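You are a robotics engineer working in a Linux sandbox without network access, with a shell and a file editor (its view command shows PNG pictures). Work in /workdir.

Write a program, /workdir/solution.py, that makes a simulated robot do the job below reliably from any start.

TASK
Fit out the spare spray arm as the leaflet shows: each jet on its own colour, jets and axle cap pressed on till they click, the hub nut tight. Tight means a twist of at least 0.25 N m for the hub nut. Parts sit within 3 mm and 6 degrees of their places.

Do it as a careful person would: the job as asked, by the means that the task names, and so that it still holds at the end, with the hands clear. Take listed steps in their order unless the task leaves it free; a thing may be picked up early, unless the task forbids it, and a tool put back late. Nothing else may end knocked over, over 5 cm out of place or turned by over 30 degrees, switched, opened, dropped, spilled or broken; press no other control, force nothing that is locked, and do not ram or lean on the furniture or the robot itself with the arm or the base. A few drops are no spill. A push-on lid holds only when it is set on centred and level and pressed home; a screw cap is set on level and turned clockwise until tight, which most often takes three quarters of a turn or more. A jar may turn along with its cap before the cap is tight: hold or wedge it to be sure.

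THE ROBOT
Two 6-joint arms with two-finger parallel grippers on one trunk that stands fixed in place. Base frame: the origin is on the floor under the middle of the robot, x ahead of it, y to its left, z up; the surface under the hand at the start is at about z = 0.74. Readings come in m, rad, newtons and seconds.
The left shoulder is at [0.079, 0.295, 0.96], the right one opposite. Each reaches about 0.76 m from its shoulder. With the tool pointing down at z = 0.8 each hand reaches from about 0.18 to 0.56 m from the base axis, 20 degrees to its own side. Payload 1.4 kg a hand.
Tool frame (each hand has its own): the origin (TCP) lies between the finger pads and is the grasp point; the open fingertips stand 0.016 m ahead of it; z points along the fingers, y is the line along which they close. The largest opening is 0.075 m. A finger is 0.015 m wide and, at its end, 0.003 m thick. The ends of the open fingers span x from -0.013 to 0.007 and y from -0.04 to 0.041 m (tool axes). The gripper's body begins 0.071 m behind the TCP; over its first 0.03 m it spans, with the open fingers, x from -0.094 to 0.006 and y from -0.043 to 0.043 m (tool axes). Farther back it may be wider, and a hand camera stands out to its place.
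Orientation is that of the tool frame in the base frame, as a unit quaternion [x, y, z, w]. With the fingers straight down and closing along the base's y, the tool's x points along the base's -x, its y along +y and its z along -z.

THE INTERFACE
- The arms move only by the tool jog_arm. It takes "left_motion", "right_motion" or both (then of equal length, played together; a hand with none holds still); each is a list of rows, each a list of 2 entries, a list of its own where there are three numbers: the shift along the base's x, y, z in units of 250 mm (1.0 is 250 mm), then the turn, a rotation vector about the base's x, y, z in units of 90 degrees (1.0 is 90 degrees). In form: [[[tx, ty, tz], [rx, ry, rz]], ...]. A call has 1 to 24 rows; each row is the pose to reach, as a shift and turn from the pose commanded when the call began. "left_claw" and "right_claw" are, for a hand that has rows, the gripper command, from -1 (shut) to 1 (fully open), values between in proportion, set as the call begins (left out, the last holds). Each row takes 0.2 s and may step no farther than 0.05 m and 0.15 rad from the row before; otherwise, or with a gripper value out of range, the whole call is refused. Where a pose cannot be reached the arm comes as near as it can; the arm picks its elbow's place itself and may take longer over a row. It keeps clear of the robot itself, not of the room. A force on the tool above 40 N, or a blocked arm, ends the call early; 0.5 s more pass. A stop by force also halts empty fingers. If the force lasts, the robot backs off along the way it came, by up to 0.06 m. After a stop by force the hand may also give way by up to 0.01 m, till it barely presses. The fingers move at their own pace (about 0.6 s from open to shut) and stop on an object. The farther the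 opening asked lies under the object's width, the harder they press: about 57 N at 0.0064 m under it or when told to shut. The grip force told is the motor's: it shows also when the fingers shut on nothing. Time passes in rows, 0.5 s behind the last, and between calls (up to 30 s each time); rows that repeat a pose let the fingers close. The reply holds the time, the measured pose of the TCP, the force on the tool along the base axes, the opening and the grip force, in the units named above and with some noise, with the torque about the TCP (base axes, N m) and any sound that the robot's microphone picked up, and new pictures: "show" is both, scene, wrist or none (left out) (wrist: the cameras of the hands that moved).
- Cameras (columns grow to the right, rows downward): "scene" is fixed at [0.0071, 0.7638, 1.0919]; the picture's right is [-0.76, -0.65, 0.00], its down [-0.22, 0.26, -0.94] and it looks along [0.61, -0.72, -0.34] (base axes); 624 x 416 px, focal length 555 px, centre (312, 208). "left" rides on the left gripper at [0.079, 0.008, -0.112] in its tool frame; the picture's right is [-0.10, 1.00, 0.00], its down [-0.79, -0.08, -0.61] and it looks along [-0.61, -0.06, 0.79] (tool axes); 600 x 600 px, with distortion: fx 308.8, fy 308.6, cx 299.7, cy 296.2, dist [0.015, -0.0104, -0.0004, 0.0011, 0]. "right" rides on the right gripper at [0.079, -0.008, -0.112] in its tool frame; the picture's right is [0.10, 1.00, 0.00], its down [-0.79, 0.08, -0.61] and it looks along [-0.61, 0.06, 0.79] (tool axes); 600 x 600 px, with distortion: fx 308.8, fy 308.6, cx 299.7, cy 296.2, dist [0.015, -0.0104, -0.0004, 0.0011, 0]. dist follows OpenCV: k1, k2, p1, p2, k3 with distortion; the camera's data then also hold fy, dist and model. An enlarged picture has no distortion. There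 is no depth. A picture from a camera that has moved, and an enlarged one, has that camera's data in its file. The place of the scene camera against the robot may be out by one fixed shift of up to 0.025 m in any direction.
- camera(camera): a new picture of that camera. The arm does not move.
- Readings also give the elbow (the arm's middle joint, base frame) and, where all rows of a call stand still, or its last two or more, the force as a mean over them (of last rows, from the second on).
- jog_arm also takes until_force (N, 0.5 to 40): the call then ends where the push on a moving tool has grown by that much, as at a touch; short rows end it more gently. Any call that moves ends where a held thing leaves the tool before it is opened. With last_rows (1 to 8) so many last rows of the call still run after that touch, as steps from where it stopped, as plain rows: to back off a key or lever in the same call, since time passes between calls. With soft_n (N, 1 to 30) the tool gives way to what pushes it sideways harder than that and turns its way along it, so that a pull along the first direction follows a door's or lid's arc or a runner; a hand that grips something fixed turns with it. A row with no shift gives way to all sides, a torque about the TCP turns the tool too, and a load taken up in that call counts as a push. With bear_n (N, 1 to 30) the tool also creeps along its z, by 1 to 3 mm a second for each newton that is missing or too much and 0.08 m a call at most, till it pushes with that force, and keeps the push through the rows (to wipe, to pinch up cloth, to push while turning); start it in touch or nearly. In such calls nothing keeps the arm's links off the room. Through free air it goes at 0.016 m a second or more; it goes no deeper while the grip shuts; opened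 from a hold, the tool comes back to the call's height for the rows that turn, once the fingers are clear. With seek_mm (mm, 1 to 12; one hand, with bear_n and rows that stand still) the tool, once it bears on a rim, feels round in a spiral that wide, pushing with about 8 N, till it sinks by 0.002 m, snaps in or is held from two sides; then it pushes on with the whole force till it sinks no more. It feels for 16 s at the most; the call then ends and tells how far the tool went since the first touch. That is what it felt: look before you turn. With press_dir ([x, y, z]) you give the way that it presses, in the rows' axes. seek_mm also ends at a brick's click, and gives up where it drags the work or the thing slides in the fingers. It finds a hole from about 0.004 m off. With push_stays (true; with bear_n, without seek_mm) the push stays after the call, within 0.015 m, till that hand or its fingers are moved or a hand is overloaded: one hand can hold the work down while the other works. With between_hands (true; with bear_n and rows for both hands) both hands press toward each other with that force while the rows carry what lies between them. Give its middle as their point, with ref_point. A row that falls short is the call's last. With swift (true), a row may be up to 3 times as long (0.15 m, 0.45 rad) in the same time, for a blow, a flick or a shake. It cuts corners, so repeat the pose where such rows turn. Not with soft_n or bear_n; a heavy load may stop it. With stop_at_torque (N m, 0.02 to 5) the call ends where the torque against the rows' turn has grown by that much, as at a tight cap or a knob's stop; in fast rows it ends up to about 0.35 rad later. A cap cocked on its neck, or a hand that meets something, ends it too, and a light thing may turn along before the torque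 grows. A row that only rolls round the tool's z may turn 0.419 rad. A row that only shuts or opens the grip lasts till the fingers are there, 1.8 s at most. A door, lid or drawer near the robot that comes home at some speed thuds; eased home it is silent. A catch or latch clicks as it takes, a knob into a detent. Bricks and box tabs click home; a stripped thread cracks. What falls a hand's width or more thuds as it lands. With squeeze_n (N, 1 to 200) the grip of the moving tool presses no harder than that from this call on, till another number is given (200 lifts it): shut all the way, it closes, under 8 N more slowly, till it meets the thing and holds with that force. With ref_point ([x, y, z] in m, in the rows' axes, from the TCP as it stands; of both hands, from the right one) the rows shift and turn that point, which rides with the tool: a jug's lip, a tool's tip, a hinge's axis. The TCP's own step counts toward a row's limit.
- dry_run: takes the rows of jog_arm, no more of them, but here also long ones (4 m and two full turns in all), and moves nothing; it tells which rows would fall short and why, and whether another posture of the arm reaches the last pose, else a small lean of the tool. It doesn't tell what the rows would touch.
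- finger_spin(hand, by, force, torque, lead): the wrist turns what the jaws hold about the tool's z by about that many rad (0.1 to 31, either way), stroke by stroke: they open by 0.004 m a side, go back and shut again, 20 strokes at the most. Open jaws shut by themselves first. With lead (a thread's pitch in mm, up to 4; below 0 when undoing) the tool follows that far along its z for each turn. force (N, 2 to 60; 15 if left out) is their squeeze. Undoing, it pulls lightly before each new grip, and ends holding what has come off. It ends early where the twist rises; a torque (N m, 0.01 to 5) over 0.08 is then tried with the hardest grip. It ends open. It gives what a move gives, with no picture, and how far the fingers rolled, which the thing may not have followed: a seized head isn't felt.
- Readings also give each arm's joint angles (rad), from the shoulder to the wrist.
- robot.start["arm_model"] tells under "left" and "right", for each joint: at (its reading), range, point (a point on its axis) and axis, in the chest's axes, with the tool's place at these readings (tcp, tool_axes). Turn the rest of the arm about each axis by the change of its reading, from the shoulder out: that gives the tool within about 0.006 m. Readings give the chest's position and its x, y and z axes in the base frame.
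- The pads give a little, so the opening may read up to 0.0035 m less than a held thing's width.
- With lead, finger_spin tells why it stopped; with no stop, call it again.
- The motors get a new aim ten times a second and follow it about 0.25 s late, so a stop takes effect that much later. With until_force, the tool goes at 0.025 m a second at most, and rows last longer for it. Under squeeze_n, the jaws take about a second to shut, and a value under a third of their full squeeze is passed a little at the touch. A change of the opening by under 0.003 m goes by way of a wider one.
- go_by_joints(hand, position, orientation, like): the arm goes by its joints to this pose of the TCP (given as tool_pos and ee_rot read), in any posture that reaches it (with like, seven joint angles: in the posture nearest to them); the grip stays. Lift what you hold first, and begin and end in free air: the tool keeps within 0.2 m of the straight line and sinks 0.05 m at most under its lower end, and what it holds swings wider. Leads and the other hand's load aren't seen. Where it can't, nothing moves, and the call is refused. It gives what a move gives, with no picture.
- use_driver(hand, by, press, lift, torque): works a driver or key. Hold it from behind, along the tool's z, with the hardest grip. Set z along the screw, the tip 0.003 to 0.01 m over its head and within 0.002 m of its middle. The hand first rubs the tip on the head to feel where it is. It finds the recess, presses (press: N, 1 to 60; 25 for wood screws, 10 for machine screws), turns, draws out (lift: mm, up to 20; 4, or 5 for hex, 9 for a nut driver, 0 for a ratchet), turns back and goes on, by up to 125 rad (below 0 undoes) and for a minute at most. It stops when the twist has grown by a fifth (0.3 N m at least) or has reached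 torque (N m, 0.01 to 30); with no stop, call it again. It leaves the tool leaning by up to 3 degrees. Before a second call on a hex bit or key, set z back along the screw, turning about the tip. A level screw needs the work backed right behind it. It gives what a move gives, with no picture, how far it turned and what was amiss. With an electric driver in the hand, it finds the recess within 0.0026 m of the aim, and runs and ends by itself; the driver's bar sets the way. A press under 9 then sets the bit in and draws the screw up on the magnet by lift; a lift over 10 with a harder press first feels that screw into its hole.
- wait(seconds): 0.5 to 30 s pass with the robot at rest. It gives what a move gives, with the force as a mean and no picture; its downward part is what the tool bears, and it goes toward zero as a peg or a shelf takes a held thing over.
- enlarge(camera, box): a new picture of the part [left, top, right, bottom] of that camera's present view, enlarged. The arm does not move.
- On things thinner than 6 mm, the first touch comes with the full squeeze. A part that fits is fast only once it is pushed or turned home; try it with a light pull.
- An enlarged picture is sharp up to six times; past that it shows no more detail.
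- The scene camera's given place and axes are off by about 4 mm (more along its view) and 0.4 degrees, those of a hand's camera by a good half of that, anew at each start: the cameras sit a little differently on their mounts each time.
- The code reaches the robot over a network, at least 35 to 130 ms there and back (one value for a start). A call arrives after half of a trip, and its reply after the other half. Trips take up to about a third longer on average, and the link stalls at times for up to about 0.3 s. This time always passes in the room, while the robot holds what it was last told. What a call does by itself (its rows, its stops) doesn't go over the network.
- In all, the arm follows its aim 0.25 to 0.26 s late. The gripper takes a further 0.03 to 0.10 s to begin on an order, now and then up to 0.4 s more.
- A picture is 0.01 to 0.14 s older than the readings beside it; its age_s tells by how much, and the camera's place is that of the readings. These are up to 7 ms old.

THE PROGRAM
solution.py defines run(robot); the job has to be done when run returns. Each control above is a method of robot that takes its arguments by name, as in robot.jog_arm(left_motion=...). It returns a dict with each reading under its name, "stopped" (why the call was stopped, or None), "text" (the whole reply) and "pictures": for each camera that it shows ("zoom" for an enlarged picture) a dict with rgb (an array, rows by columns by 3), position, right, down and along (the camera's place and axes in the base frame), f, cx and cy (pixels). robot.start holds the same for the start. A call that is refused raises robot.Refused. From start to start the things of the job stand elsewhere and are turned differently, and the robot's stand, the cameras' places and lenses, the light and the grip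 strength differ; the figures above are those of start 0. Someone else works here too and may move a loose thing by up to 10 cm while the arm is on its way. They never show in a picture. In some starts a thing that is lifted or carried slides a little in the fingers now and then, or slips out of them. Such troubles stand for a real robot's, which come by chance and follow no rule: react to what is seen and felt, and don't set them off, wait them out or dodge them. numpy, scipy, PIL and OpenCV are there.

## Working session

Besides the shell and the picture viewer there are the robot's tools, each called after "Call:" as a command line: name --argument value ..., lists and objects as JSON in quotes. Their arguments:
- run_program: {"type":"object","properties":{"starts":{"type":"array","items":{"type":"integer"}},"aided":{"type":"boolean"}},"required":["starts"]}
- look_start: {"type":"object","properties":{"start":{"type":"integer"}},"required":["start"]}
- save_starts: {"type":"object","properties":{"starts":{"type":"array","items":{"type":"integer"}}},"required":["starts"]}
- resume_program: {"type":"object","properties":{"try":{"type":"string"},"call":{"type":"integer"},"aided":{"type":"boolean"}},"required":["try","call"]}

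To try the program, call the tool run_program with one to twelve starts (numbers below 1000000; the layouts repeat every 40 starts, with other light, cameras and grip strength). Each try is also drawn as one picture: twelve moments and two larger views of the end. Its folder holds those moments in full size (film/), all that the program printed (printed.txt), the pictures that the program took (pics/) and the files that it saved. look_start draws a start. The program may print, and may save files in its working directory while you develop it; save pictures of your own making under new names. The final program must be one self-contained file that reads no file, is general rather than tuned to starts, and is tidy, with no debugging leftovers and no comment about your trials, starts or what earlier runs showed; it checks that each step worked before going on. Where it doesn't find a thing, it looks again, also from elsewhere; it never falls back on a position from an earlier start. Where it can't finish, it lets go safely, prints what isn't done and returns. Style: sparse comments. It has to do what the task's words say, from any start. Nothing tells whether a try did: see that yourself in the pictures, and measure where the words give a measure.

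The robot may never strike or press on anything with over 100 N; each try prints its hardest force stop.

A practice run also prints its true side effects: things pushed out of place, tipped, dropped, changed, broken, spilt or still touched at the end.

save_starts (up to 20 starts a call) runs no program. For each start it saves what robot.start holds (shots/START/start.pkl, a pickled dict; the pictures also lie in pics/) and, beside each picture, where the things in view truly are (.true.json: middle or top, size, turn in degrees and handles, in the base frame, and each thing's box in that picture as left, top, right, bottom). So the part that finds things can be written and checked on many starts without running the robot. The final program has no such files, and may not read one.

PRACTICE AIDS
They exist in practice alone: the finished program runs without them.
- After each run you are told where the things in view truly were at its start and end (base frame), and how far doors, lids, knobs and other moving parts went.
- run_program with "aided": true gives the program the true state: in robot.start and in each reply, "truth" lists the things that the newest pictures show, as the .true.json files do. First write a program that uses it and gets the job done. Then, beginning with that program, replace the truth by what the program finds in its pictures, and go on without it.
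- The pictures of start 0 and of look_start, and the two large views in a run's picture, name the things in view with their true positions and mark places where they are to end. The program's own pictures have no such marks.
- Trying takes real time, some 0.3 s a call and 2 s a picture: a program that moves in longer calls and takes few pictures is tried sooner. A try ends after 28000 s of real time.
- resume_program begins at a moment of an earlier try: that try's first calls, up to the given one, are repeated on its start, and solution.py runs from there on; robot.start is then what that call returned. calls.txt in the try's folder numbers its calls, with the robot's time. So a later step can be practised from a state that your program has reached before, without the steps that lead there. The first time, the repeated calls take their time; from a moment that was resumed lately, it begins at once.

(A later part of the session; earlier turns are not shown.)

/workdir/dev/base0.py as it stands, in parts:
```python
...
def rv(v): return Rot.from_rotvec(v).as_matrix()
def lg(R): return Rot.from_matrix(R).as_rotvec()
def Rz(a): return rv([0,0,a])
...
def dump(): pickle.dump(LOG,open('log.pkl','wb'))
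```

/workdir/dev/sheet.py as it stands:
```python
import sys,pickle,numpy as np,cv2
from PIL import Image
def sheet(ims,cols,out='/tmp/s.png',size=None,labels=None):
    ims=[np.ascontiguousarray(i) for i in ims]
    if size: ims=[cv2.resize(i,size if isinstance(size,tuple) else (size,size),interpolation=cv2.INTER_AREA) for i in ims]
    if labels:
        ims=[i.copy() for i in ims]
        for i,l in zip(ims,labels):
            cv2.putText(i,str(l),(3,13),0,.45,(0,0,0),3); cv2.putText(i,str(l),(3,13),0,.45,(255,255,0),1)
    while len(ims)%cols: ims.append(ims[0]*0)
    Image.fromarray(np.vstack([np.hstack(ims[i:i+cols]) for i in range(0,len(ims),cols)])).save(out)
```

Call:
run_program --starts '[0,7,11]' --aided true

```text
start 0: the program ran to its end; ended at 170 s after 144 calls; force stops 0; side effects: none; picture: runs/005_start0/film.png
truly, at the start (base frame, m): spare spray arm middle [0.515, -0.021, 0.766], turned -90.0 degrees; hub seal middle [0.454, 0.278, 0.755], turned -90.0 degrees; bearing bush middle [0.445, 0.418, 0.746], turned 110.0 degrees; thrust washer middle [0.529, -0.318, 0.754], turned -90.0 degrees; spray disc middle [0.473, -0.385, 0.751], turned 158.0 degrees; red spray jet middle [0.349, 0.441, 0.748], turned -112.0 degrees; blue spray jet middle [0.373, 0.116, 0.748], turned -106.0 degrees; yellow spray jet middle [0.555, -0.371, 0.752], turned -134.0 degrees; blue spray jet middle [0.689, 0.201, 0.748], turned 95.0 degrees; yellow spray jet middle [0.611, 0.461, 0.748], turned -176.0 degrees; blue spray jet middle [0.559, -0.452, 0.748], turned 83.0 degrees; red spray jet middle [0.597, 0.416, 0.748], turned 123.0 degrees; hub nut middle [0.316, 0.276, 0.748], turned -131.0 degrees; axle cap middle [0.717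, -0.402, 0.748], turned 147.0 degrees; grey narrow tray middle [0.489, 0.314, 0.747], turned -90.0 degrees; green glass cloth middle [0.476, 0.531, 0.764], its own corners [[0.521, 0.575, 0.743], [0.487, 0.47, 0.741], [0.533, 0.487, 0.773], [0.449, 0.642, 0.741]], 20% lying open
truly, at the end (base frame, m): spare spray arm middle [0.515, -0.021, 0.766], turned -90.0 degrees; hub seal middle [0.454, 0.278, 0.755], turned -90.0 degrees; bearing bush middle [0.445, 0.418, 0.746], turned 110.0 degrees; thrust washer middle [0.529, -0.318, 0.754], turned -90.0 degrees; spray disc middle [0.473, -0.385, 0.751], turned 158.0 degrees; red spray jet middle [0.349, 0.441, 0.748], turned -112.0 degrees; blue spray jet middle [0.373, 0.116, 0.748], turned -106.0 degrees; yellow spray jet middle [0.555, -0.371, 0.752], turned -134.0 degrees; blue spray jet middle [0.689, 0.201, 0.748], turned 95.0 degrees; yellow spray jet middle [0.611, 0.461, 0.748], turned -176.0 degrees; blue spray jet middle [0.559, -0.452, 0.748], turned 83.0 degrees; red spray jet middle [0.597, 0.416, 0.748], turned 123.0 degrees; hub nut middle [0.316, 0.276, 0.748], turned -131.0 degrees; axle cap middle [0.717, -0.402, 0.748], turned 147.0 degrees; beige narrow tray middle [0.489, -0.356, 0.747], turned -90.0 degrees; red tea towel middle [0.509, -0.549, 0.76], its own corners [[0.392, -0.554, 0.741], [0.483, -0.588, 0.741], [0.637, -0.497, 0.741], [0.544, -0.579, 0.774]], 17% lying open
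44] F [-1.7 -1.8  0.1] M [ 0.01  0.01 -0.02] gap 0.0749 0.0
 right t 89.0 cmd [ 0.5191 -0.2173  0.841 ] err [0.3 1.  0.6] rot [ 0.37 -0.3   0.34] F [-4.4 -0.2  1. ] M [ 0.   -0.04  0.02] gap 0.0749 0.0
 right t 92.8 cmd [ 0.5158 -0.0425  0.8764] err [0.3 0.8 1.9] rot [-0.27 -0.3  -0.24] F [-9.3 -4.2 -1.2] M [-0.03 -0.03 -0.06] gap 0.0749 0.1
 right t 96.3 cmd [ 0.5337 -0.1056  0.841 ] err [0.5 0.5 0. ] rot [ 0.25 -0.09  0.31] F [-5.4 -2.8  0.2] M [ 0.   -0.04  0.06] gap 0.0749 0.1
 right t 99.2 cmd [ 0.4609 -0.1813  0.8886] err [ 0.6 -0.2 -0.1] rot [-0.1  -0.25 -0.33] F [-1.4  0.5  0.4] M [ 0.02 -0.01 -0.02] gap 0.0749 0.0
 right t 100.9 cmd [ 0.544 -0.15   0.841] err [-0.8  1.1  0.6] rot [ 0.31  0.06 -0.28] F [-8.8 -4.1 -0.6] M [0.06 0.   0.  ] gap 0.0749 0.0
 right t 103.4 cmd [ 0.5169 -0.3132  0.8657] err [-1.7  0.1 -2. ] rot [-0.12  0.31  0.37] F [ 8.1  0.4 -0.7] M [-0.06  0.03  0.05] gap 0.0749 0.0
 right t 106.3 cmd [ 0.5236 -0.2088  0.841 ] err [-0.5 -0.5  0.4] rot [-0.37  0.12 -0.71] F [-6.5 -1.9 -0.3] M [-0.04  0.05 -0.01] gap 0.0749 0.0
 right t 110.0 cmd [ 0.5438 -0.217   0.9495] err [0.4 0.3 1.3] rot [ 0.45 -0.07  0.45] F [-8.2 -2.4 -1.6] M [ 0.03 -0.03  0.01] gap 0.0749 0.1
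 right t 112.6 cmd [ 0.5304 -0.051   0.841 ] err [-1.5 -2.4 -3.6] rot [-0.11  0.27 -0.29] F [-4.2 -1.9 -2.5] M [-0.03 -0.07 -0.05] gap 0.0749 0.1
 right t 114.7 cmd [ 0.4364 -0.1008  0.9001] err [-2.2 -1.5 -1.5] rot [-0.4   0.37 -0.48] F [ 7.3  3.6 -0.2] M [-0.02  0.03 -0.06] gap 0.0749 0.1
 right t 116.6 cmd [ 0.5439 -0.0517  0.841 ] err [-0.4 -0.1  0.6] rot [-0.14  0.06  0.33] F [-3.2 -1.2  1.7] M [-0.07  0.04  0.01] gap 0.0749 0.0
 right t 119.5 cmd [ 0.5014 -0.2158  0.9417] err [0.6 1.1 0.2] rot [0.31 0.08 0.45] F [-6.3 -1.3 -2.4] M [ 0.04 -0.03  0.07] gap 0.0749 0.0
 right t 121.5 cmd [ 0.5179 -0.0776  0.841 ] err [-0.9 -2.2  0.8] rot [-0.45  0.2  -0.39] F [-6.3 -2.7  0.1] M [ 0.   -0.01 -0.04] gap 0.0749 0.0
 left t 145.9 cmd [ 0.6  -0.02  1.06] err [-33.9   8.7 -84.8] rot [-0.67  2.06  1.32] F [-4.3  3.   0.6] M [-0.1  -0.06  0.01] gap 0.0749 0.0
 right t 166.6 cmd [ 0.5  -0.35  0.86] err [1.6 1.3 0. ] rot [ 0.12  0.13 -0.1 ] F [-1.2  0.3 -0.8] M [ 0.01  0.   -0.04] gap 0.0378 0.1
 right t 168.3 cmd [ 0.5  -0.35  0.86] err [1.9 1.2 0.2] rot [ 0.02  0.13 -0.23] F [-1.2  0.3 -2.1] M [-0.03  0.    0.03] gap 0.0148 0.1
 right t 170.0 cmd [ 0.5  -0.35  0.86] err [1.7 1.1 0.3] rot [ 0.02  0.13 -0.23] F [ 4.5 -1.3 -0.7] M [-0.01 -0.02  0.  ] gap 0.0 43.4
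246.65674090385437

start 7: the program ran to its end; ended at 120 s after 92 calls; force stops 0; side effects: none; picture: runs/005_start7/film.png
truly, at the start (base frame, m): spare spray arm middle [0.444, 0.049, 0.766], turned -90.0 degrees; hub seal middle [0.384, 0.349, 0.755], turned -90.0 degrees; bearing bush middle [0.314, 0.423, 0.75], turned -90.0 degrees; thrust washer middle [0.488, -0.257, 0.754], turned -79.0 degrees; spray disc middle [0.356, -0.317, 0.751], turned 155.0 degrees; red spray jet middle [0.292, 0.326, 0.752], turned -66.0 degrees; blue spray jet middle [0.645, 0.502, 0.748], turned 41.0 degrees; yellow spray jet middle [0.448, -0.283, 0.752], turned 147.0 degrees; blue spray jet middle [0.343, 0.481, 0.748], turned 108.0 degrees; yellow spray jet middle [0.267, 0.263, 0.748], turned -179.0 degrees; blue spray jet middle [0.253, -0.215, 0.748], turned -164.0 degrees; red spray jet middle [0.316, 0.24, 0.748], turned -38.0 degrees; hub nut middle [0.427, 0.43, 0.752], turned -163.0 degrees; axle cap middle [0.503, -0.331, 0.752], turned -79.0 degrees; red tea towel middle [0.438, -0.478, 0.76], its own corners [[0.321, -0.483, 0.741], [0.413, -0.518, 0.741], [0.566, -0.427, 0.741], [0.474, -0.508, 0.774]], 17% lying open; grey narrow tray middle [0.419, 0.385, 0.747], turned -90.0 degrees
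truly, at the end (base frame, m): spare spray arm middle [0.444, 0.049, 0.766], turned -90.0 degrees; hub seal middle [0.384, 0.349, 0.755], turned -90.0 degrees; bearing bush middle [0.314, 0.423, 0.75], turned -90.0 degrees; thrust washer middle [0.488, -0.257, 0.754], turned -79.0 degrees; spray disc middle [0.356, -0.317, 0.751], turned 155.0 degrees; red spray jet middle [0.292, 0.326, 0.752], turned -66.0 degrees; blue spray jet middle [0.645, 0.502, 0.748], turned 41.0 degrees; yellow spray jet middle [0.448, -0.283, 0.752], turned 147.0 degrees; blue spray jet middle [0.343, 0.481, 0.748], turned 108.0 degrees; yellow spray jet middle [0.267, 0.263, 0.748], turned -179.0 degrees; blue spray jet middle [0.253, -0.215, 0.748], turned -164.0 degrees; red spray jet middle [0.316, 0.24, 0.748], turned -38.0 degrees; hub nut middle [0.427, 0.43, 0.752], turned -163.0 degrees; axle cap middle [0.503, -0.331, 0.752], turned -79.0 degrees; grey narrow tray middle [0.419, 0.385, 0.747], turned -90.0 degrees; red tea towel middle [0.438, -0.478, 0.76], its own corners [[0.321, -0.483, 0.741], [0.413, -0.518, 0.741], [0.566, -0.427, 0.741], [0.474, -0.508, 0.774]], 17% lying open
ot [-0.22 -0.1   0.26] F [-0.2 -0.5 -3.1] M [-0.02 -0.06 -0.01] gap 0.075 0.0
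 right t 75.0 cmd [0.4492 0.0349 0.841 ] err [0.8 1.4 1. ] rot [ 0.7  -0.22  0.06] F [-9.2 -9.3 -1. ] M [ 0.08 -0.02  0.  ] gap 0.075 0.0
 right t 77.6 cmd [ 0.4671 -0.1737  0.9249] err [ 0.3 -0.9 -2. ] rot [-0.22  0.12 -0.17] F [-4.1  0.2 -2. ] M [-0.02 -0.04 -0.06] gap 0.075 0.1
 right t 80.0 cmd [ 0.4465 -0.1342  0.841 ] err [-0.1  0.7  1.1] rot [ 0.47 -0.2   0.36] F [-6.9 -3.4 -0.7] M [ 0.07 -0.04  0.08] gap 0.075 0.0
 right t 81.8 cmd [ 0.442  -0.2188  0.9248] err [ 1.3 -0.6 -1.9] rot [-0.07 -0.13 -0.2 ] F [6.4 1.9 0.7] M [-0.05 -0.02  0.  ] gap 0.075 0.0
 right t 84.5 cmd [ 0.459  -0.0186  0.841 ] err [-2.2  0.  -0.1] rot [0.11 0.31 0.35] F [2.4 2.3 1.8] M [-0.03  0.09  0.03] gap 0.075 0.0
 right t 87.1 cmd [ 0.3839 -0.2309  0.9221] err [ 0.5  0.1 -1.2] rot [ 0.43 -0.1  -0.14] F [3.9 1.4 0.4] M [ 0.05 -0.04 -0.05] gap 0.075 0.0
 right t 89.9 cmd [ 0.4441 -0.0051  0.841 ] err [-1.2  0.8  1.8] rot [ 0.19 -0.11  0.34] F [-4.6 -3.6  0.9] M [ 0.05 -0.01  0.06] gap 0.075 0.0
 right t 93.1 cmd [0.3343 0.0986 0.875 ] err [ 1.8 -0.4 -0.2] rot [ 0.02 -0.22 -0.5 ] F [-4.2 -7.2 -1.2] M [ 0.04 -0.04 -0.04] gap 0.075 0.0
 right t 95.8 cmd [ 0.4478 -0.1065  0.841 ] err [-0.2  0.5  2.1] rot [ 0.42  0.2  -0.19] F [-6.6 -3.8 -0.6] M [ 0.05 -0.04  0.02] gap 0.075 0.1
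 right t 98.2 cmd [0.3535 0.0365 0.9028] err [-0.  -1.3 -1.4] rot [-0.16  0.2   0.28] F [ 1.3  2.4 -0.8] M [0.05 0.02 0.07] gap 0.075 0.1
 right t 101.4 cmd [ 0.4451 -0.1126  0.841 ] err [-0.5  1.2  1.9] rot [0.24 0.12 0.34] F [-0.4 -0.4  1.8] M [0.03 0.08 0.05] gap 0.075 0.0
 right t 103.9 cmd [ 0.4626 -0.1235  0.8611] err [ 0.3  0.1 -0.1] rot [ 0.3  -0.42 -0.1 ] F [-2.6 -1.5 -0.1] M [ 0.01 -0.07 -0.03] gap 0.075 0.0
 right t 106.7 cmd [ 0.4723 -0.1079  0.841 ] err [-0.6 -0.5 -1.6] rot [ 0.1   0.11 -0.02] F [ 8.2  3.8 -1.5] M [-0.04  0.02 -0.07] gap 0.075 0.1
 right t 110.3 cmd [ 0.3819 -0.1043  0.8723] err [-0.8 -0.8 -0.6] rot [-0.03  0.24  0.33] F [4.  2.4 0.1] M [0.06 0.04 0.07] gap 0.075 0.1
 right t 112.3 cmd [ 0.453  -0.1082  0.841 ] err [0.2 0.3 1.9] rot [-0.03 -0.5  -0.15] F [-7.5 -2.  -0.6] M [ 0.   -0.03 -0.05] gap 0.075 0.2
 right t 114.5 cmd [ 0.4661 -0.2365  0.9218] err [-0.4  0.7 -1. ] rot [-0.02  0.34  0.53] F [5.1 0.5 0.6] M [0.   0.03 0.06] gap 0.075 0.0
 right t 116.5 cmd [ 0.4545 -0.1451  0.841 ] err [0.1 0.1 2.6] rot [-0.16 -0.18  0.23] F [-6.2 -2.7 -0.1] M [-0.06 -0.07  0.02] gap 0.075 0.0
173.3773114681244

start 11: the program ran to its end; ended at 119 s after 92 calls; force stops 0; side effects: none; picture: runs/005_start11/film.png
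truly, at the start (base frame, m): spare spray arm middle [0.409, -0.127, 0.766], turned -90.0 degrees; hub seal middle [0.348, 0.172, 0.755], turned -90.0 degrees; bearing bush middle [0.303, 0.26, 0.75], turned -154.0 degrees; thrust washer middle [0.423, -0.424, 0.754], turned -90.0 degrees; spray disc middle [0.37, -0.503, 0.751], turned -8.0 degrees; red spray jet middle [0.452, 0.144, 0.752], turned -141.0 degrees; blue spray jet middle [0.217, 0.316, 0.748], turned 158.0 degrees; yellow spray jet middle [0.238, -0.316, 0.748], turned 171.0 degrees; blue spray jet middle [0.5, 0.338, 0.748], turned 175.0 degrees; yellow spray jet middle [0.429, 0.212, 0.752], turned -103.0 degrees; blue spray jet middle [0.547, -0.355, 0.748], turned 80.0 degrees; red spray jet middle [0.568, 0.202, 0.748], turned -49.0 degrees; hub nut middle [0.211, 0.155, 0.748], turned 116.0 degrees; axle cap middle [0.557, -0.578, 0.748], turned -84.0 degrees; grey narrow tray middle [0.383, 0.208, 0.747], turned -90.0 degrees; beige narrow tray middle [0.383, -0.462, 0.747], turned -90.0 degrees
truly, at the end (base frame, m): spare spray arm middle [0.409, -0.127, 0.766], turned -90.0 degrees; hub seal middle [0.348, 0.172, 0.755], turned -90.0 degrees; bearing bush middle [0.303, 0.26, 0.75], turned -154.0 degrees; thrust washer middle [0.423, -0.424, 0.754], turned -90.0 degrees; spray disc middle [0.37, -0.503, 0.751], turned -8.0 degrees; red spray jet middle [0.452, 0.144, 0.752], turned -141.0 degrees; blue spray jet middle [0.217, 0.316, 0.748], turned 158.0 degrees; yellow spray jet middle [0.238, -0.316, 0.748], turned 171.0 degrees; blue spray jet middle [0.5, 0.338, 0.748], turned 175.0 degrees; yellow spray jet middle [0.429, 0.212, 0.752], turned -103.0 degrees; blue spray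 jet middle [0.547, -0.355, 0.748], turned 80.0 degrees; red spray jet middle [0.568, 0.202, 0.748], turned -49.0 degrees; hub nut middle [0.211, 0.155, 0.748], turned 116.0 degrees; axle cap middle [0.557, -0.578, 0.748], turned -84.0 degrees; green glass cloth middle [0.37, 0.425, 0.764], its own corners [[0.415, 0.468, 0.743], [0.381, 0.364, 0.741], [0.427, 0.381, 0.773], [0.343, 0.536, 0.741]], 20% lying open; beige narrow tray middle [0.383, -0.462, 0.747], turned -90.0 degrees
[4.8 2.2 0.2] M [ 0.03  0.04 -0.07] gap 0.0751 0.0
 right t 74.3 cmd [ 0.413  -0.1076  0.841 ] err [ 1.1  0.1 -1.2] rot [-0.04 -0.35  0.25] F [-6.8 -3.8 -0.7] M [ 0.02 -0.06  0.02] gap 0.0751 0.1
 right t 77.6 cmd [ 0.3567 -0.4108  0.9603] err [ 0.9 -1.3 -1. ] rot [-0.04  0.27 -0.39] F [-1.1 -0.3 -3.2] M [-0.04 -0.04 -0.03] gap 0.0751 0.1
 right t 80.7 cmd [ 0.4198 -0.1185  0.841 ] err [ 1.6 -0.7  0.1] rot [-0.02 -0.64  0.29] F [-6.  -3.   0.7] M [-0.04 -0.08  0.05] gap 0.0751 0.0
 right t 82.5 cmd [ 0.3322 -0.0841  0.9336] err [-2.9 -0.3 -0.5] rot [-0.28  0.2  -0.58] F [4.7 2.6 1.7] M [-0.1   0.05 -0.07] gap 0.0751 0.0
 right t 85.6 cmd [ 0.4206 -0.1016  0.841 ] err [-0.5  1.4  1.4] rot [ 0.33 -0.03  0.25] F [-6.9 -2.8  0.2] M [ 0.05 -0.01  0.04] gap 0.0751 0.0
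 right t 88.5 cmd [ 0.3585 -0.3831  0.8806] err [-2.   1.5  1. ] rot [0.45 0.27 0.32] F [ 3.4  0.2 -0.2] M [0.02 0.02 0.02] gap 0.0751 0.2
 right t 91.7 cmd [ 0.4191 -0.1274  0.841 ] err [0.9 0.9 0.9] rot [-0.05 -0.37 -0.35] F [-5.6 -2.8  0.2] M [-0.01 -0.02 -0.08] gap 0.0751 0.0
 right t 93.8 cmd [ 0.3589 -0.082   0.92  ] err [-0.7 -0.  -0.2] rot [-0.05 -0.4  -0.25] F [2.  2.4 0.2] M [-0.03 -0.01 -0.04] gap 0.0751 0.0
 right t 96.8 cmd [ 0.4298 -0.1347  0.841 ] err [-1.4 -1.4 -0.5] rot [-0.21  0.15  0.25] F [2.2 0.5 0.5] M [-0.04  0.05  0.03] gap 0.0751 0.0
 right t 99.6 cmd [ 0.3859 -0.4068  0.8847] err [ 1.3 -2.   1.5] rot [-0.4  -0.06 -0.12] F [-0.5  0.1  1.8] M [-0.05  0.02 -0.02] gap 0.0751 0.0
 right t 102.1 cmd [ 0.424  -0.1946  0.841 ] err [2.  1.9 0.3] rot [0.06 0.34 0.47] F [0.2 0.7 1.7] M [0.04 0.05 0.03] gap 0.0751 0.0
 right t 104.0 cmd [ 0.4146 -0.0682  0.8892] err [2.2 0.4 4.6] rot [ 0.21 -0.4  -0.18] F [-4.7 -2.5 -0.4] M [-0.01 -0.04 -0.04] gap 0.0751 0.0
 right t 106.6 cmd [ 0.4265 -0.112   0.841 ] err [ 1.  -0.3  0.7] rot [-0.1  -0.17  0.36] F [-4.9 -2.5  0.7] M [-0.03 -0.04  0.06] gap 0.0751 0.0
 right t 108.3 cmd [ 0.4366 -0.048   0.8867] err [-1.4  0.3 -0.1] rot [0.12 0.68 0.01] F [ 4.3  3.  -0.1] M [0.01 0.09 0.  ] gap 0.0751 0.1
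 right t 110.7 cmd [ 0.4263 -0.2823  0.841 ] err [-0.9  3.7  0.5] rot [ 0.29 -0.25 -0.35] F [-4.9  0.1  0.3] M [ 0.   -0.03 -0.03] gap 0.0751 0.1
 right t 114.2 cmd [ 0.4009 -0.0952  0.9418] err [-0.2 -0.3  1.3] rot [-0.12 -0.4  -0.14] F [-6.7 -4.4 -3. ] M [-0.01 -0.02 -0.04] gap 0.0751 0.1
 right t 116.4 cmd [ 0.4247 -0.2072  0.841 ] err [-0.4 -0.6  1.9] rot [ 0.24 -0.09  0.48] F [-1.2 -0.2  2.2] M [0.03 0.05 0.06] gap 0.0751 0.0
176.37365007400513
```

```bash
ls /workdir/runs/
```

```text
003_start0
004_start0
005_start0
005_start11
005_start7
```

```bash
cd /workdir; python3 -c "
import sys; sys.path.insert(0,'dev')
from sheet import *
L=pickle.load(open('runs/005_start0/log.pkl','rb'))
print([(i,l['tag']) for i,l in enumerate(L) if l['tag']!='arm'])
g=lambda t:[l['pic']['rgb'][::-1,::-1] for l in L if l['tag']==t]
a=g('armz')
sheet([g('leafz')[0],g('leafz')[1],a[1],a[7],a[10],g('capz')[0]],3,size=520)"
```

```text
[(45, 'armz'), (47, 'armz'), (49, 'armz'), (51, 'armz'), (53, 'armz'), (55, 'armz'), (57, 'armz'), (59, 'armz'), (61, 'armz'), (62, 'leaf'), (63, 'leafz'), (64, 'leafz'), (66, 'armz'), (68, 'armz'), (70, 'armz'), (71, 'cap'), (72, 'capz'), (73, 'fing'), (74, 'fing'), (75, 'fing')]
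```

View /tmp/s.png

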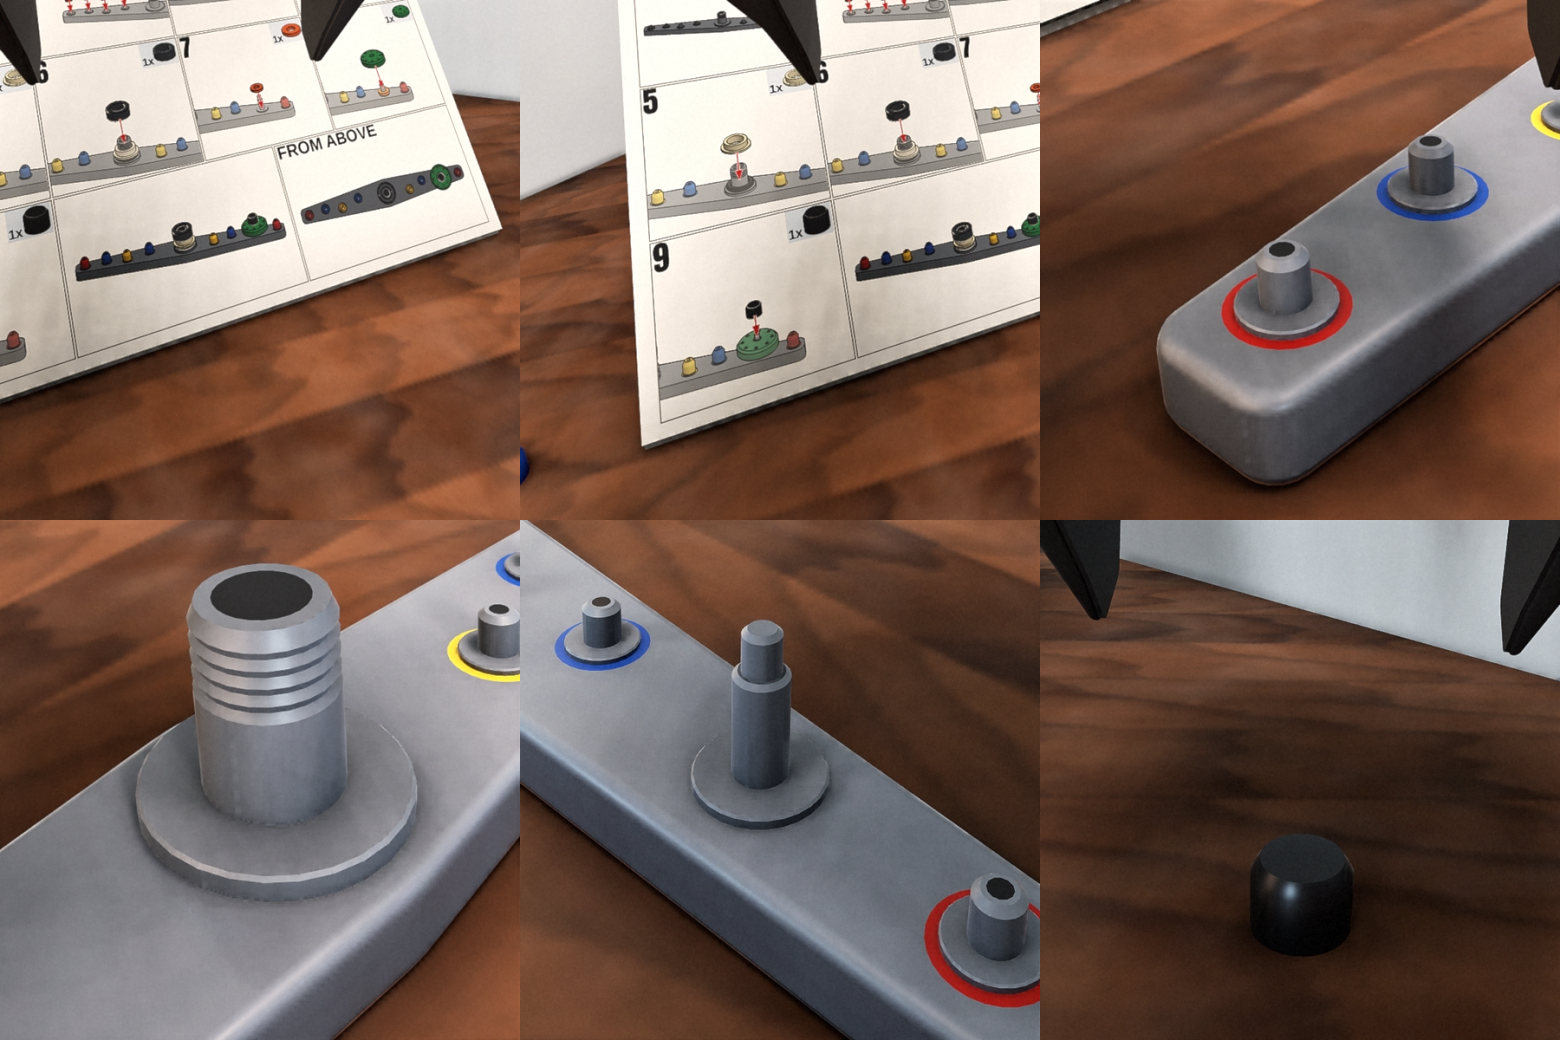

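```bash
cd /workdir; cat > dev/vis0.py <<'E'
import numpy as np, cv2, pickle
from base0 import *
class View:
    def __init__(s,p):
        s.rgb=p['rgb']; s.f=np.array([p['f'],p.get('fy',p['f'])]); s.c=np.array([p['cx'],p['cy']]); s.d=np.array(p.get('dist',np.zeros(5)),float)
        s.R=Rot.from_matrix(np.array([p['right'],p['down'],p['along']]).T).as_matrix(); s.p=np.array(p['position'],float)
        s.R0,s.p0=s.R.copy(),s.p.copy()
    def pix(s,C):
        x=C[...,0]/C[...,2]; y=C[...,1]/C[...,2]; r=np.minimum(x*x+y*y,2.5); k1,k2,p1,p2,k3=s.d
        g=1+r*(k1+r*(k2+r*k3))
        return np.stack([x*g+2*p1*x*y+p2*(r+2*x*x),y*g+p1*(r+2*y*y)+2*p2*x*y],-1)*s.f+s.c
    def proj(s,X): return s.pix((np.asarray(X)-s.p)@s.R)
    def ray(s,u):
        K=np.array([[s.f[0],0,s.c[0]],[0,s.f[1],s.c[1]],[0,0,1]])
        x=cv2.undistortPoints(np.asarray(u,float).reshape(-1,1,2),K,s.d).reshape(-1,2)
        return np.c_[x,np.ones(len(x))]
    def onz(s,u,z):
        d=s.ray(u)@s.R.T; return s.p+d*((z-s.p[2])/d[:,2])[:,None]
def ringblobs(rgb):
    f=rgb.astype(np.float32)+8; R,G,B=f[...,0],f[...,1],f[...,2]
    out=[]
    for n,m in (('r',(R>1.9*G)&(R>1.9*B)&(G<B*1.18)&(R>90)),('b',(B>1.6*R)&(B>1.3*G)&(B>70)),('y',(R>1.5*B)&(G>1.35*B)&(G>.74*R)&(R>140))):
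        k,lab,st,c=cv2.connectedComponentsWithStats(cv2.dilate(m.astype(np.uint8),np.ones((5,5))))
        for i in range(1,k):
            x,y,w,h,a=st[i]
            if a>60 and w<90 and x>0 and y>0 and x+w<600: out.append((n,x+w/2-.5,y+h/2-.5,w-4,h-4))
    return out
E
cat > /tmp/a.py <<'E'
import sys; sys.path.insert(0,'dev')
from vis0 import *
L=pickle.load(open('runs/005_start0/log.pkl','rb'))
for i,l in enumerate(L[:44:2]):
    v=View(l['pic']); o=[]
    for b in ringblobs(v.rgb):
        X=v.onz(b[1:3],.757)[0]-[.515,-.021,0]
        if abs(X[0])<.05 and abs(X[1])<.23: o.append((round(X[1]*1e3),round(X[0]*1e3),b[0]))
    if len(o)>5: print(i*2,sorted(o))
E
python3 /tmp/a.py
```

```text
2 [(-97, 13, 'b'), (-63, -4, 'y'), (70, 5, 'b'), (113, -6, 'y'), (153, -1, 'b'), (192, -5, 'r')]
12 [(-106, 20, 'b'), (-73, 3, 'y'), (65, 11, 'b'), (109, 0, 'y'), (150, 5, 'b'), (190, 2, 'r')]
18 [(-68, -11, 'y'), (-64, 2, 'y'), (69, 5, 'b'), (112, -6, 'y'), (152, -1, 'b'), (191, -5, 'r')]
```

```bash
cd /workdir; cat > dev/ba.py <<'E'
import sys; sys.path.insert(0,'dev')
from vis0 import *
from scipy.optimize import least_squares
from scipy.ndimage import gaussian_filter1d
from sheet import sheet
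COL='rbybybr'
# model: 7x(x,y), zdeck, ztop, ring r, dot r, hub r, hub z
M0=np.r_[np.array([(0,.195),(.003,.155),(-.004,.113),(.006,.068),(-.008,-.068),(.008,-.104),(0,-.199)]).ravel(),.017,.0275,.011,.0018,.0075,.053]
def circles(M):
    xy=M[:14].reshape(7,2)
    C=[(np.r_[xy[i],M[14]],M[16],COL[i]) for i in range(7)]+[(np.r_[xy[i],M[15]],M[17],'k') for i in range(7)]+[(np.r_[0,0,M[19]],M[18],'k')]
    return C
W={'r':[1,-.5,-.5],'b':[-.7,-.3,1],'y':[.5,.5,-1],'k':[-.33,-.33,-.33]}
def pts(M,idx,ang):
    C=circles(M); c=np.array([k[0] for k in C])[idx]; r=np.array([k[1] for k in C])[idx]
    return c+r[:,None]*np.c_[np.cos(ang),np.sin(ang),0*ang]
def measure(v,M,reach,use):
    f=v.rgb.astype(np.float32); out=[]
    for j,(c,r,k) in enumerate(circles(M)):
        if j not in use or ((c-v.p)@v.R)[2]<.04: continue
        n=16 if 7<=j<14 else 40
        a=np.arange(n)*2*np.pi/n; e=np.c_[np.cos(a),np.sin(a),0*a]; t=np.c_[-np.sin(a),np.cos(a),0*a]
        u=v.proj(c+r*e); T=v.proj(c+r*e+1e-4*t)-u; N=np.c_[T[:,1],-T[:,0]]; N/=np.linalg.norm(N,axis=1)[:,None]
        N*=np.sign(((u-v.proj(c))*N).sum(1))[:,None]
        if (u<3).any() or (u>596).any(): continue
        s=np.arange(-reach-2,reach+2.01,.5); g=(u[:,None]+s[None,:,None]*N[:,None]).astype(np.float32)
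        rgb=cv2.remap(f,g[...,0],g[...,1],cv2.INTER_CUBIC)
        pr=rgb@np.array(W[k]); d=-gaussian_filter1d(pr,1.5,axis=1,order=1)*2
        b=d[:,4:-4].argmax(1)+4; I=np.arange(n); y0,y1,y2=d[I,b-1],d[I,b],d[I,b+1]
        good=(y1>(8 if k=='k' else 12))&(y1>y0)&(y1>y2)&(rgb[I,b+4].min(1)>70)
        if k!='k':
            toc=(v.p-c)[:2]; toc/=np.linalg.norm(toc); good&=e[:,:2]@toc>-.5
        if good.sum()<n*.4: continue
        off=s[b]+.25*(y0-y2)/np.minimum(y0-2*y1+y2,-1e-6)
        out.append(np.c_[np.full(n,j),a,u+off[:,None]*N,N][good])
    return np.vstack(out) if out else np.zeros((0,6))
def res(v,M,m,x=np.zeros(6)):
    X=pts(M,m[:,0].astype(int),m[:,1]); return ((v.pix((X-v.p-x[3:])@(rv(x[:3])@v.R))-m[:,2:4])*m[:,4:]).sum(1)
def prior(v,x): return np.r_[lg(rv(x[:3])@v.R@v.R0.T)/.05,(v.p+x[3:]-v.p0)/.01]
def upd(v,x): v.R=rv(x[:3])@v.R; v.p=v.p+x[3:]
def init(v,M):
    B=ringblobs(v.rgb); C=np.array([c[0] for c in circles(M)[:7]]); best=(0,)
    for j in range(7):
        for b in B:
            if b[0]!=COL[j]: continue
            a=v.R@v.ray(b[1:3])[0]; a/=np.linalg.norm(a); w=C[j]-v.p; w/=np.linalg.norm(w); r=np.cross(a,w)
            if np.linalg.norm(r)>.16 or a@w<0: continue
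            Cc=(C-v.p)@(rv(r)@v.R); u=v.pix(Cc); m=[];sc=0
            for i in range(7):
                ds=[(np.hypot(*(u[i]-k[1:3])),k) for k in B if k[0]==COL[i] and .7<k[3]/(.022*309/Cc[i,2])<1.6]
                if ds and min(ds)[0]<22: m.append((i,min(ds)[1])); sc+=1-min(ds)[0]/44
            if sc>best[0]: best=(sc,r,m)
    if best[0]<1.5: return False
    _,r,m=best; X=C[[i for i,k in m]]; U=np.array([k[1:3] for i,k in m])
    x=least_squares(lambda x:np.r_[(v.pix((X-v.p-x[3:])@(rv(x[:3])@v.R))-U).ravel()/2,prior(v,x)],np.r_[r,0,0,0],x_scale=[.01]*3+[.002]*3).x
    upd(v,x); v.m=m; return True
def bundle(V,M,ms,sc,free):
    for it in range(4):
        n=len(M); S=np.eye(n)/.01**2; g=np.zeros(n); keep=[]; tot=[]
        for v,m in zip(V,ms):
            r=res(v,M,m); w=1/np.sqrt(1+(r/sc)**2)/sc; tot.append(r)
            A=np.array([(res(v,M,m,e*1e-6)-r)/1e-6 for e in np.eye(6)]).T*w[:,None]
            B=np.array([(res(v,M+e*1e-6,m)-r)/1e-6 for e in np.eye(n)]).T*w[:,None]*free
            P=np.diag([20]*3+[100]*3); H=np.linalg.inv(A.T@A+P@P); ga=A.T@(r*w)+P@prior(v,np.zeros(6))
            S+=B.T@B-B.T@A@H@A.T@B; g+=B.T@(r*w)-B.T@A@H@ga; keep.append((H,ga,A.T@B)); v.cov=H
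        d=-np.linalg.solve(S,g); M=M+d
        for v,(H,ga,AB) in zip(V,keep): upd(v,-H@(ga+AB@d))
    print(np.median(np.abs(np.concatenate(tot))).round(3),sum(map(len,tot)),(M*1e3).round(2))
    return M
if __name__=='__main__':
    V=[]
    for s,c in ((0,(.515,-.021)),(7,(.444,.049)),(11,(.409,-.127))):
        for l in pickle.load(open(f'runs/005_start{s}/log.pkl','rb')):
            if l['tag']!='arm': continue
            v=View(l['pic']); v.org=np.r_[c,.74]; v.p-=v.org; v.p0-=v.org; v.l=l; v.s=s
            if init(v,M0): V.append(v)
    print(len(V))
    M=M0.copy(); free=np.ones(20); free[[1,13,14]]=0
    for reach,use,sc in ((8,range(7),2),(6,range(7),1),(5,list(range(7))+[14],1),(3,range(15),.6),(2,range(15),.4),(2,range(15),.3),(2,range(15),.3)):
        if 14 in use: free[13]=1
        ms=[measure(v,M,reach,use) for v in V]; V,ms=zip(*[(v,m) for v,m in zip(V,ms) if len(m)>30])
        M=bundle(V,M,ms,sc,free)
    ims=[]
    for v,m in list(zip(V,ms))[3::30]:
        im=cv2.resize(v.rgb,None,fx=2,fy=2)
        for u in m[:,2:4]: cv2.circle(im,tuple(np.round(u*2+.5).astype(int)),0,(0,255,0))
        ims.append(im[200:800][::-1,::-1])
    sheet(ims[:2],1)
    pickle.dump((M,[dict(s=v.s,hand=v.l['hand'],q=v.l['q'],tp=v.l['p'],tR=v.l['R'],R0=v.R0,p0=v.p0+v.org,R=v.R,p=v.p+v.org,org=v.org,cov=v.cov,n=len(set(m[:,0])),rms=np.sqrt(np.mean(res(v,M,m)**2)),pic=v.l['pic']) for v,m in zip(V,ms)]),open('dev/ba.pkl','wb'))
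E
time python3 dev/ba.py
```

```text
138
0.138 15116 [   3.    195.      5.63  154.95   -1.86  115.05    7.72   71.93   -5.66  -60.18    4.91  -97.53   -1.32 -199.     17.     27.5     9.99    1.8     7.5    53.  ]
0.109 16102 [   1.78  195.      4.41  154.79   -3.07  114.7     6.54   71.43   -6.96  -60.71    3.68  -97.92   -2.47 -199.     17.     27.5    10.1     1.8     7.5    53.  ]
0.121 20064 [   2.1   195.      4.74  154.95   -2.68  115.01    6.91   71.89   -6.45  -59.67    4.15  -96.66   -1.92 -197.15   17.     27.5    10.06    1.8     7.74   54.27]
0.139 29940 [   1.77  195.      4.41  154.94   -2.96  114.98    6.61   71.89   -6.66  -59.79    3.94  -96.82   -2.07 -197.46   17.     27.14   10.04    1.78    7.82   54.22]
0.133 29847 [   1.71  195.      4.35  154.94   -3.01  114.98    6.56   71.9    -6.68  -59.8     3.92  -96.82   -2.07 -197.46   17.     27.16   10.03    1.8     7.82   54.23]
0.127 29815 [   1.71  195.      4.36  154.94   -3.01  114.98    6.56   71.9    -6.69  -59.8     3.91  -96.83   -2.08 -197.47   17.     27.16   10.03    1.8     7.82   54.24]
0.127 29834 [   1.72  195.      4.36  154.94   -3.01  114.99    6.56   71.9    -6.69  -59.8     3.91  -96.83   -2.08 -197.46   17.     27.16   10.03    1.8     7.82   54.23]
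real	0m20.288s
user	0m19.739s
sys	0m0.828s
```

```bash
cd /workdir; cat > dev/kerr.py <<'E'
import sys; sys.path.insert(0,'dev')
from vis0 import *
from scipy.optimize import least_squares
M,V=pickle.load(open('dev/ba.pkl','rb'))
G=Rz(np.radians(.555))
for v in V:
    v['R']=G@v['R']; v['p']=G@(v['p']-v['org'])+v['org']-[0,0,.001]
V=[v for v in V if v['n']>=5 and v['rms']<.5]
if __name__=='__main__':
  for s in (0,7,11):
    for h in ('left','right'):
        E=[]
        for v in V:
            if v['s']!=s or v['hand']!=h: continue
            dR=v['R']@v['R0'].T; tp=v['p']+dR@(v['tp']-v['p0'])
            az=Rz(-v['q'][0]*(1 if h=='left' else -1))
            E.append(np.r_[np.degrees(az.T@lg(dR)),np.degrees(v['tR'].T@lg(dR)),az.T@(tp-v['tp'])*1e3])
            if s==7 and h=='left': print(v['q'].round(2),E[-1].round(1),(np.degrees(np.sqrt(np.diag(v['cov'])[:3]))).round(2))
        print(s,h,len(E),np.mean(E,0).round(1),np.std(E,0).round(1))
E
python3 dev/kerr.py
```

```text
0 left 28 [ 1.1  0.8 -0.7 -0.9  0.7  1.1 -1.7  2.1 -1. ] [0.2 0.5 0.3 0.3 0.5 0.2 0.8 1.1 1.1]
0 right 22 [ 1.8  0.7 -0.9 -1.3  0.5  1.3 -4.  -0.8  1.9] [0.5 0.4 0.5 0.6 1.  0.3 2.4 3.  2.4]
[0.24 0.67 1.48 0.9  1.5  0.04] [-0.7  2.2 -0.3  0.7  2.3  0.1 -1.4  5.   0.4] [0.03 0.1  0.01]
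[ 0.52  0.54  1.63  0.97  1.64 -0.12] [-0.5  1.8 -0.   0.7  1.7  0.2 -2.7  6.  -1. ] [0.1  0.21 0.07]
[0.17 0.61 1.56 0.76 1.72 0.4 ] [-1.1  3.  -0.7 -0.   3.1  0.9 -1.7  3.5 -1.2] [0.09 0.24 0.04]
[-0.18  0.06  2.04  0.84  1.31 -0.71] [-1.5  2.7 -0.7  3.   1.  -0.3  4.5 -2.3 -2.6] [0.06 0.52 0.06]
[ 0.36  0.68  1.45  0.84  1.27 -0.8 ] [-0.6  2.2 -0.5  2.   1.1 -0.3 -1.6  5.6 -1.4] [0.04 0.1  0.02]
[ 0.55  0.55  1.25  1.12  1.5  -0.02] [-0.5  2.4 -0.5  0.6  2.4  0.2 -3.9  7.  -3.4] [0.04 0.12 0.02]
[ 0.47  0.74  1.35  0.89  1.28 -0.88] [-0.4  2.5 -0.5  2.2  1.3 -0.3 -2.4  6.1 -2.1] [0.04 0.1  0.02]
[0.49 0.49 1.7  0.48 1.53 0.18] [-0.4  2.8 -0.8  0.2  2.9  0.5 -3.6  7.6 -5.6] [0.02 0.08 0.01]
[ 0.29  0.65  1.51  0.85  1.23 -0.88] [-0.6  2.  -0.6  2.   0.8 -0.2 -1.3  4.  -0.7] [0.03 0.12 0.02]
[-0.02  0.24  1.81  0.68  1.46 -0.41] [-1.   2.2 -0.8  2.   1.6  0.1 -0.7  1.8 -2.8] [0.05 0.12 0.02]
[ 0.48  0.54  1.7   0.52  1.54 -0.29] [-0.5  2.5 -0.9  1.5  2.2  0.5 -3.6  6.  -3.2] [0.03 0.13 0.02]
[ 0.14 -0.04  2.13  0.56  1.46 -0.14] [-0.6  1.9 -1.   1.3  1.8  0.4 -1.8  2.6 -3.8] [0.03 0.15 0.03]
[ 0.22  0.66  1.51  0.9   1.66 -0.36] [-1.1  2.2 -0.2  1.8  1.7  0.3 -0.9  4.4  0.2] [0.03 0.13 0.02]
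[ 0.18  0.18  1.82  1.02  1.52 -0.58] [-1.4  1.2 -0.9  1.9  0.2  0.6 -1.1  2.9 -4.5] [0.19 0.28 0.11]
[ 0.29  0.67  1.48  0.81  1.57 -0.22] [-0.8  2.4 -0.4  1.4  2.1  0.3 -2.   6.  -0.8] [0.02 0.09 0.01]
[ 0.75  0.56  1.52  1.    1.54 -0.3 ] [-0.3  2.5 -0.3  1.   2.3  0.1 -4.7  8.5 -2.9] [0.03 0.12 0.02]
[0.37 0.58 1.63 0.66 1.82 0.72] [-1.   3.1 -0.9 -0.9  2.9  1.3 -3.2  4.9 -2.6] [0.08 0.26 0.04]
[ 0.46  0.26  1.98  0.78  1.38 -0.65] [-0.5  2.  -0.3  1.6  1.3 -0.2 -2.6  6.7 -1.6] [0.03 0.16 0.02]
[ 0.13  0.69  1.44  0.96  1.46 -0.2 ] [-1.   1.9 -0.3  1.4  1.7  0.1 -0.5  3.7  1. ] [0.03 0.11 0.02]
[ 0.16  0.33  1.92  0.92  1.47 -0.21] [-1.1  1.5 -0.1  1.4  1.2  0.   0.1  3.5 -0.2] [0.04 0.48 0.04]
[ 0.35  0.81  1.23  1.01  1.41 -0.36] [-0.6  2.3 -0.2  1.3  2.  -0.2 -1.6  6.8 -0.5] [0.03 0.11 0.02]
7 left 21 [-0.8  2.2 -0.5  1.3  1.8  0.2 -1.7  4.8 -1.9] [0.3 0.4 0.3 0.9 0.7 0.4 1.8 2.3 1.7]
7 right 19 [-1.1  0.6  3.7  0.2  0.3 -4.  -0.9 -2.1 -1.4] [0.8 0.8 0.4 0.5 0.5 0.2 2.2 1.6 2.1]
11 left 20 [-2.6  0.8  4.   1.5  0.6 -4.5 -4.1  4.7  0.7] [0.5 0.6 0.6 0.4 1.  0.2 1.7 1.6 1.6]
11 right 20 [-2.5  4.4  2.2  2.3  3.9 -2.4 -0.5 -5.  -4.8] [0.3 0.4 0.5 1.9 1.2 0.4 1.1 5.1 4.2]
```

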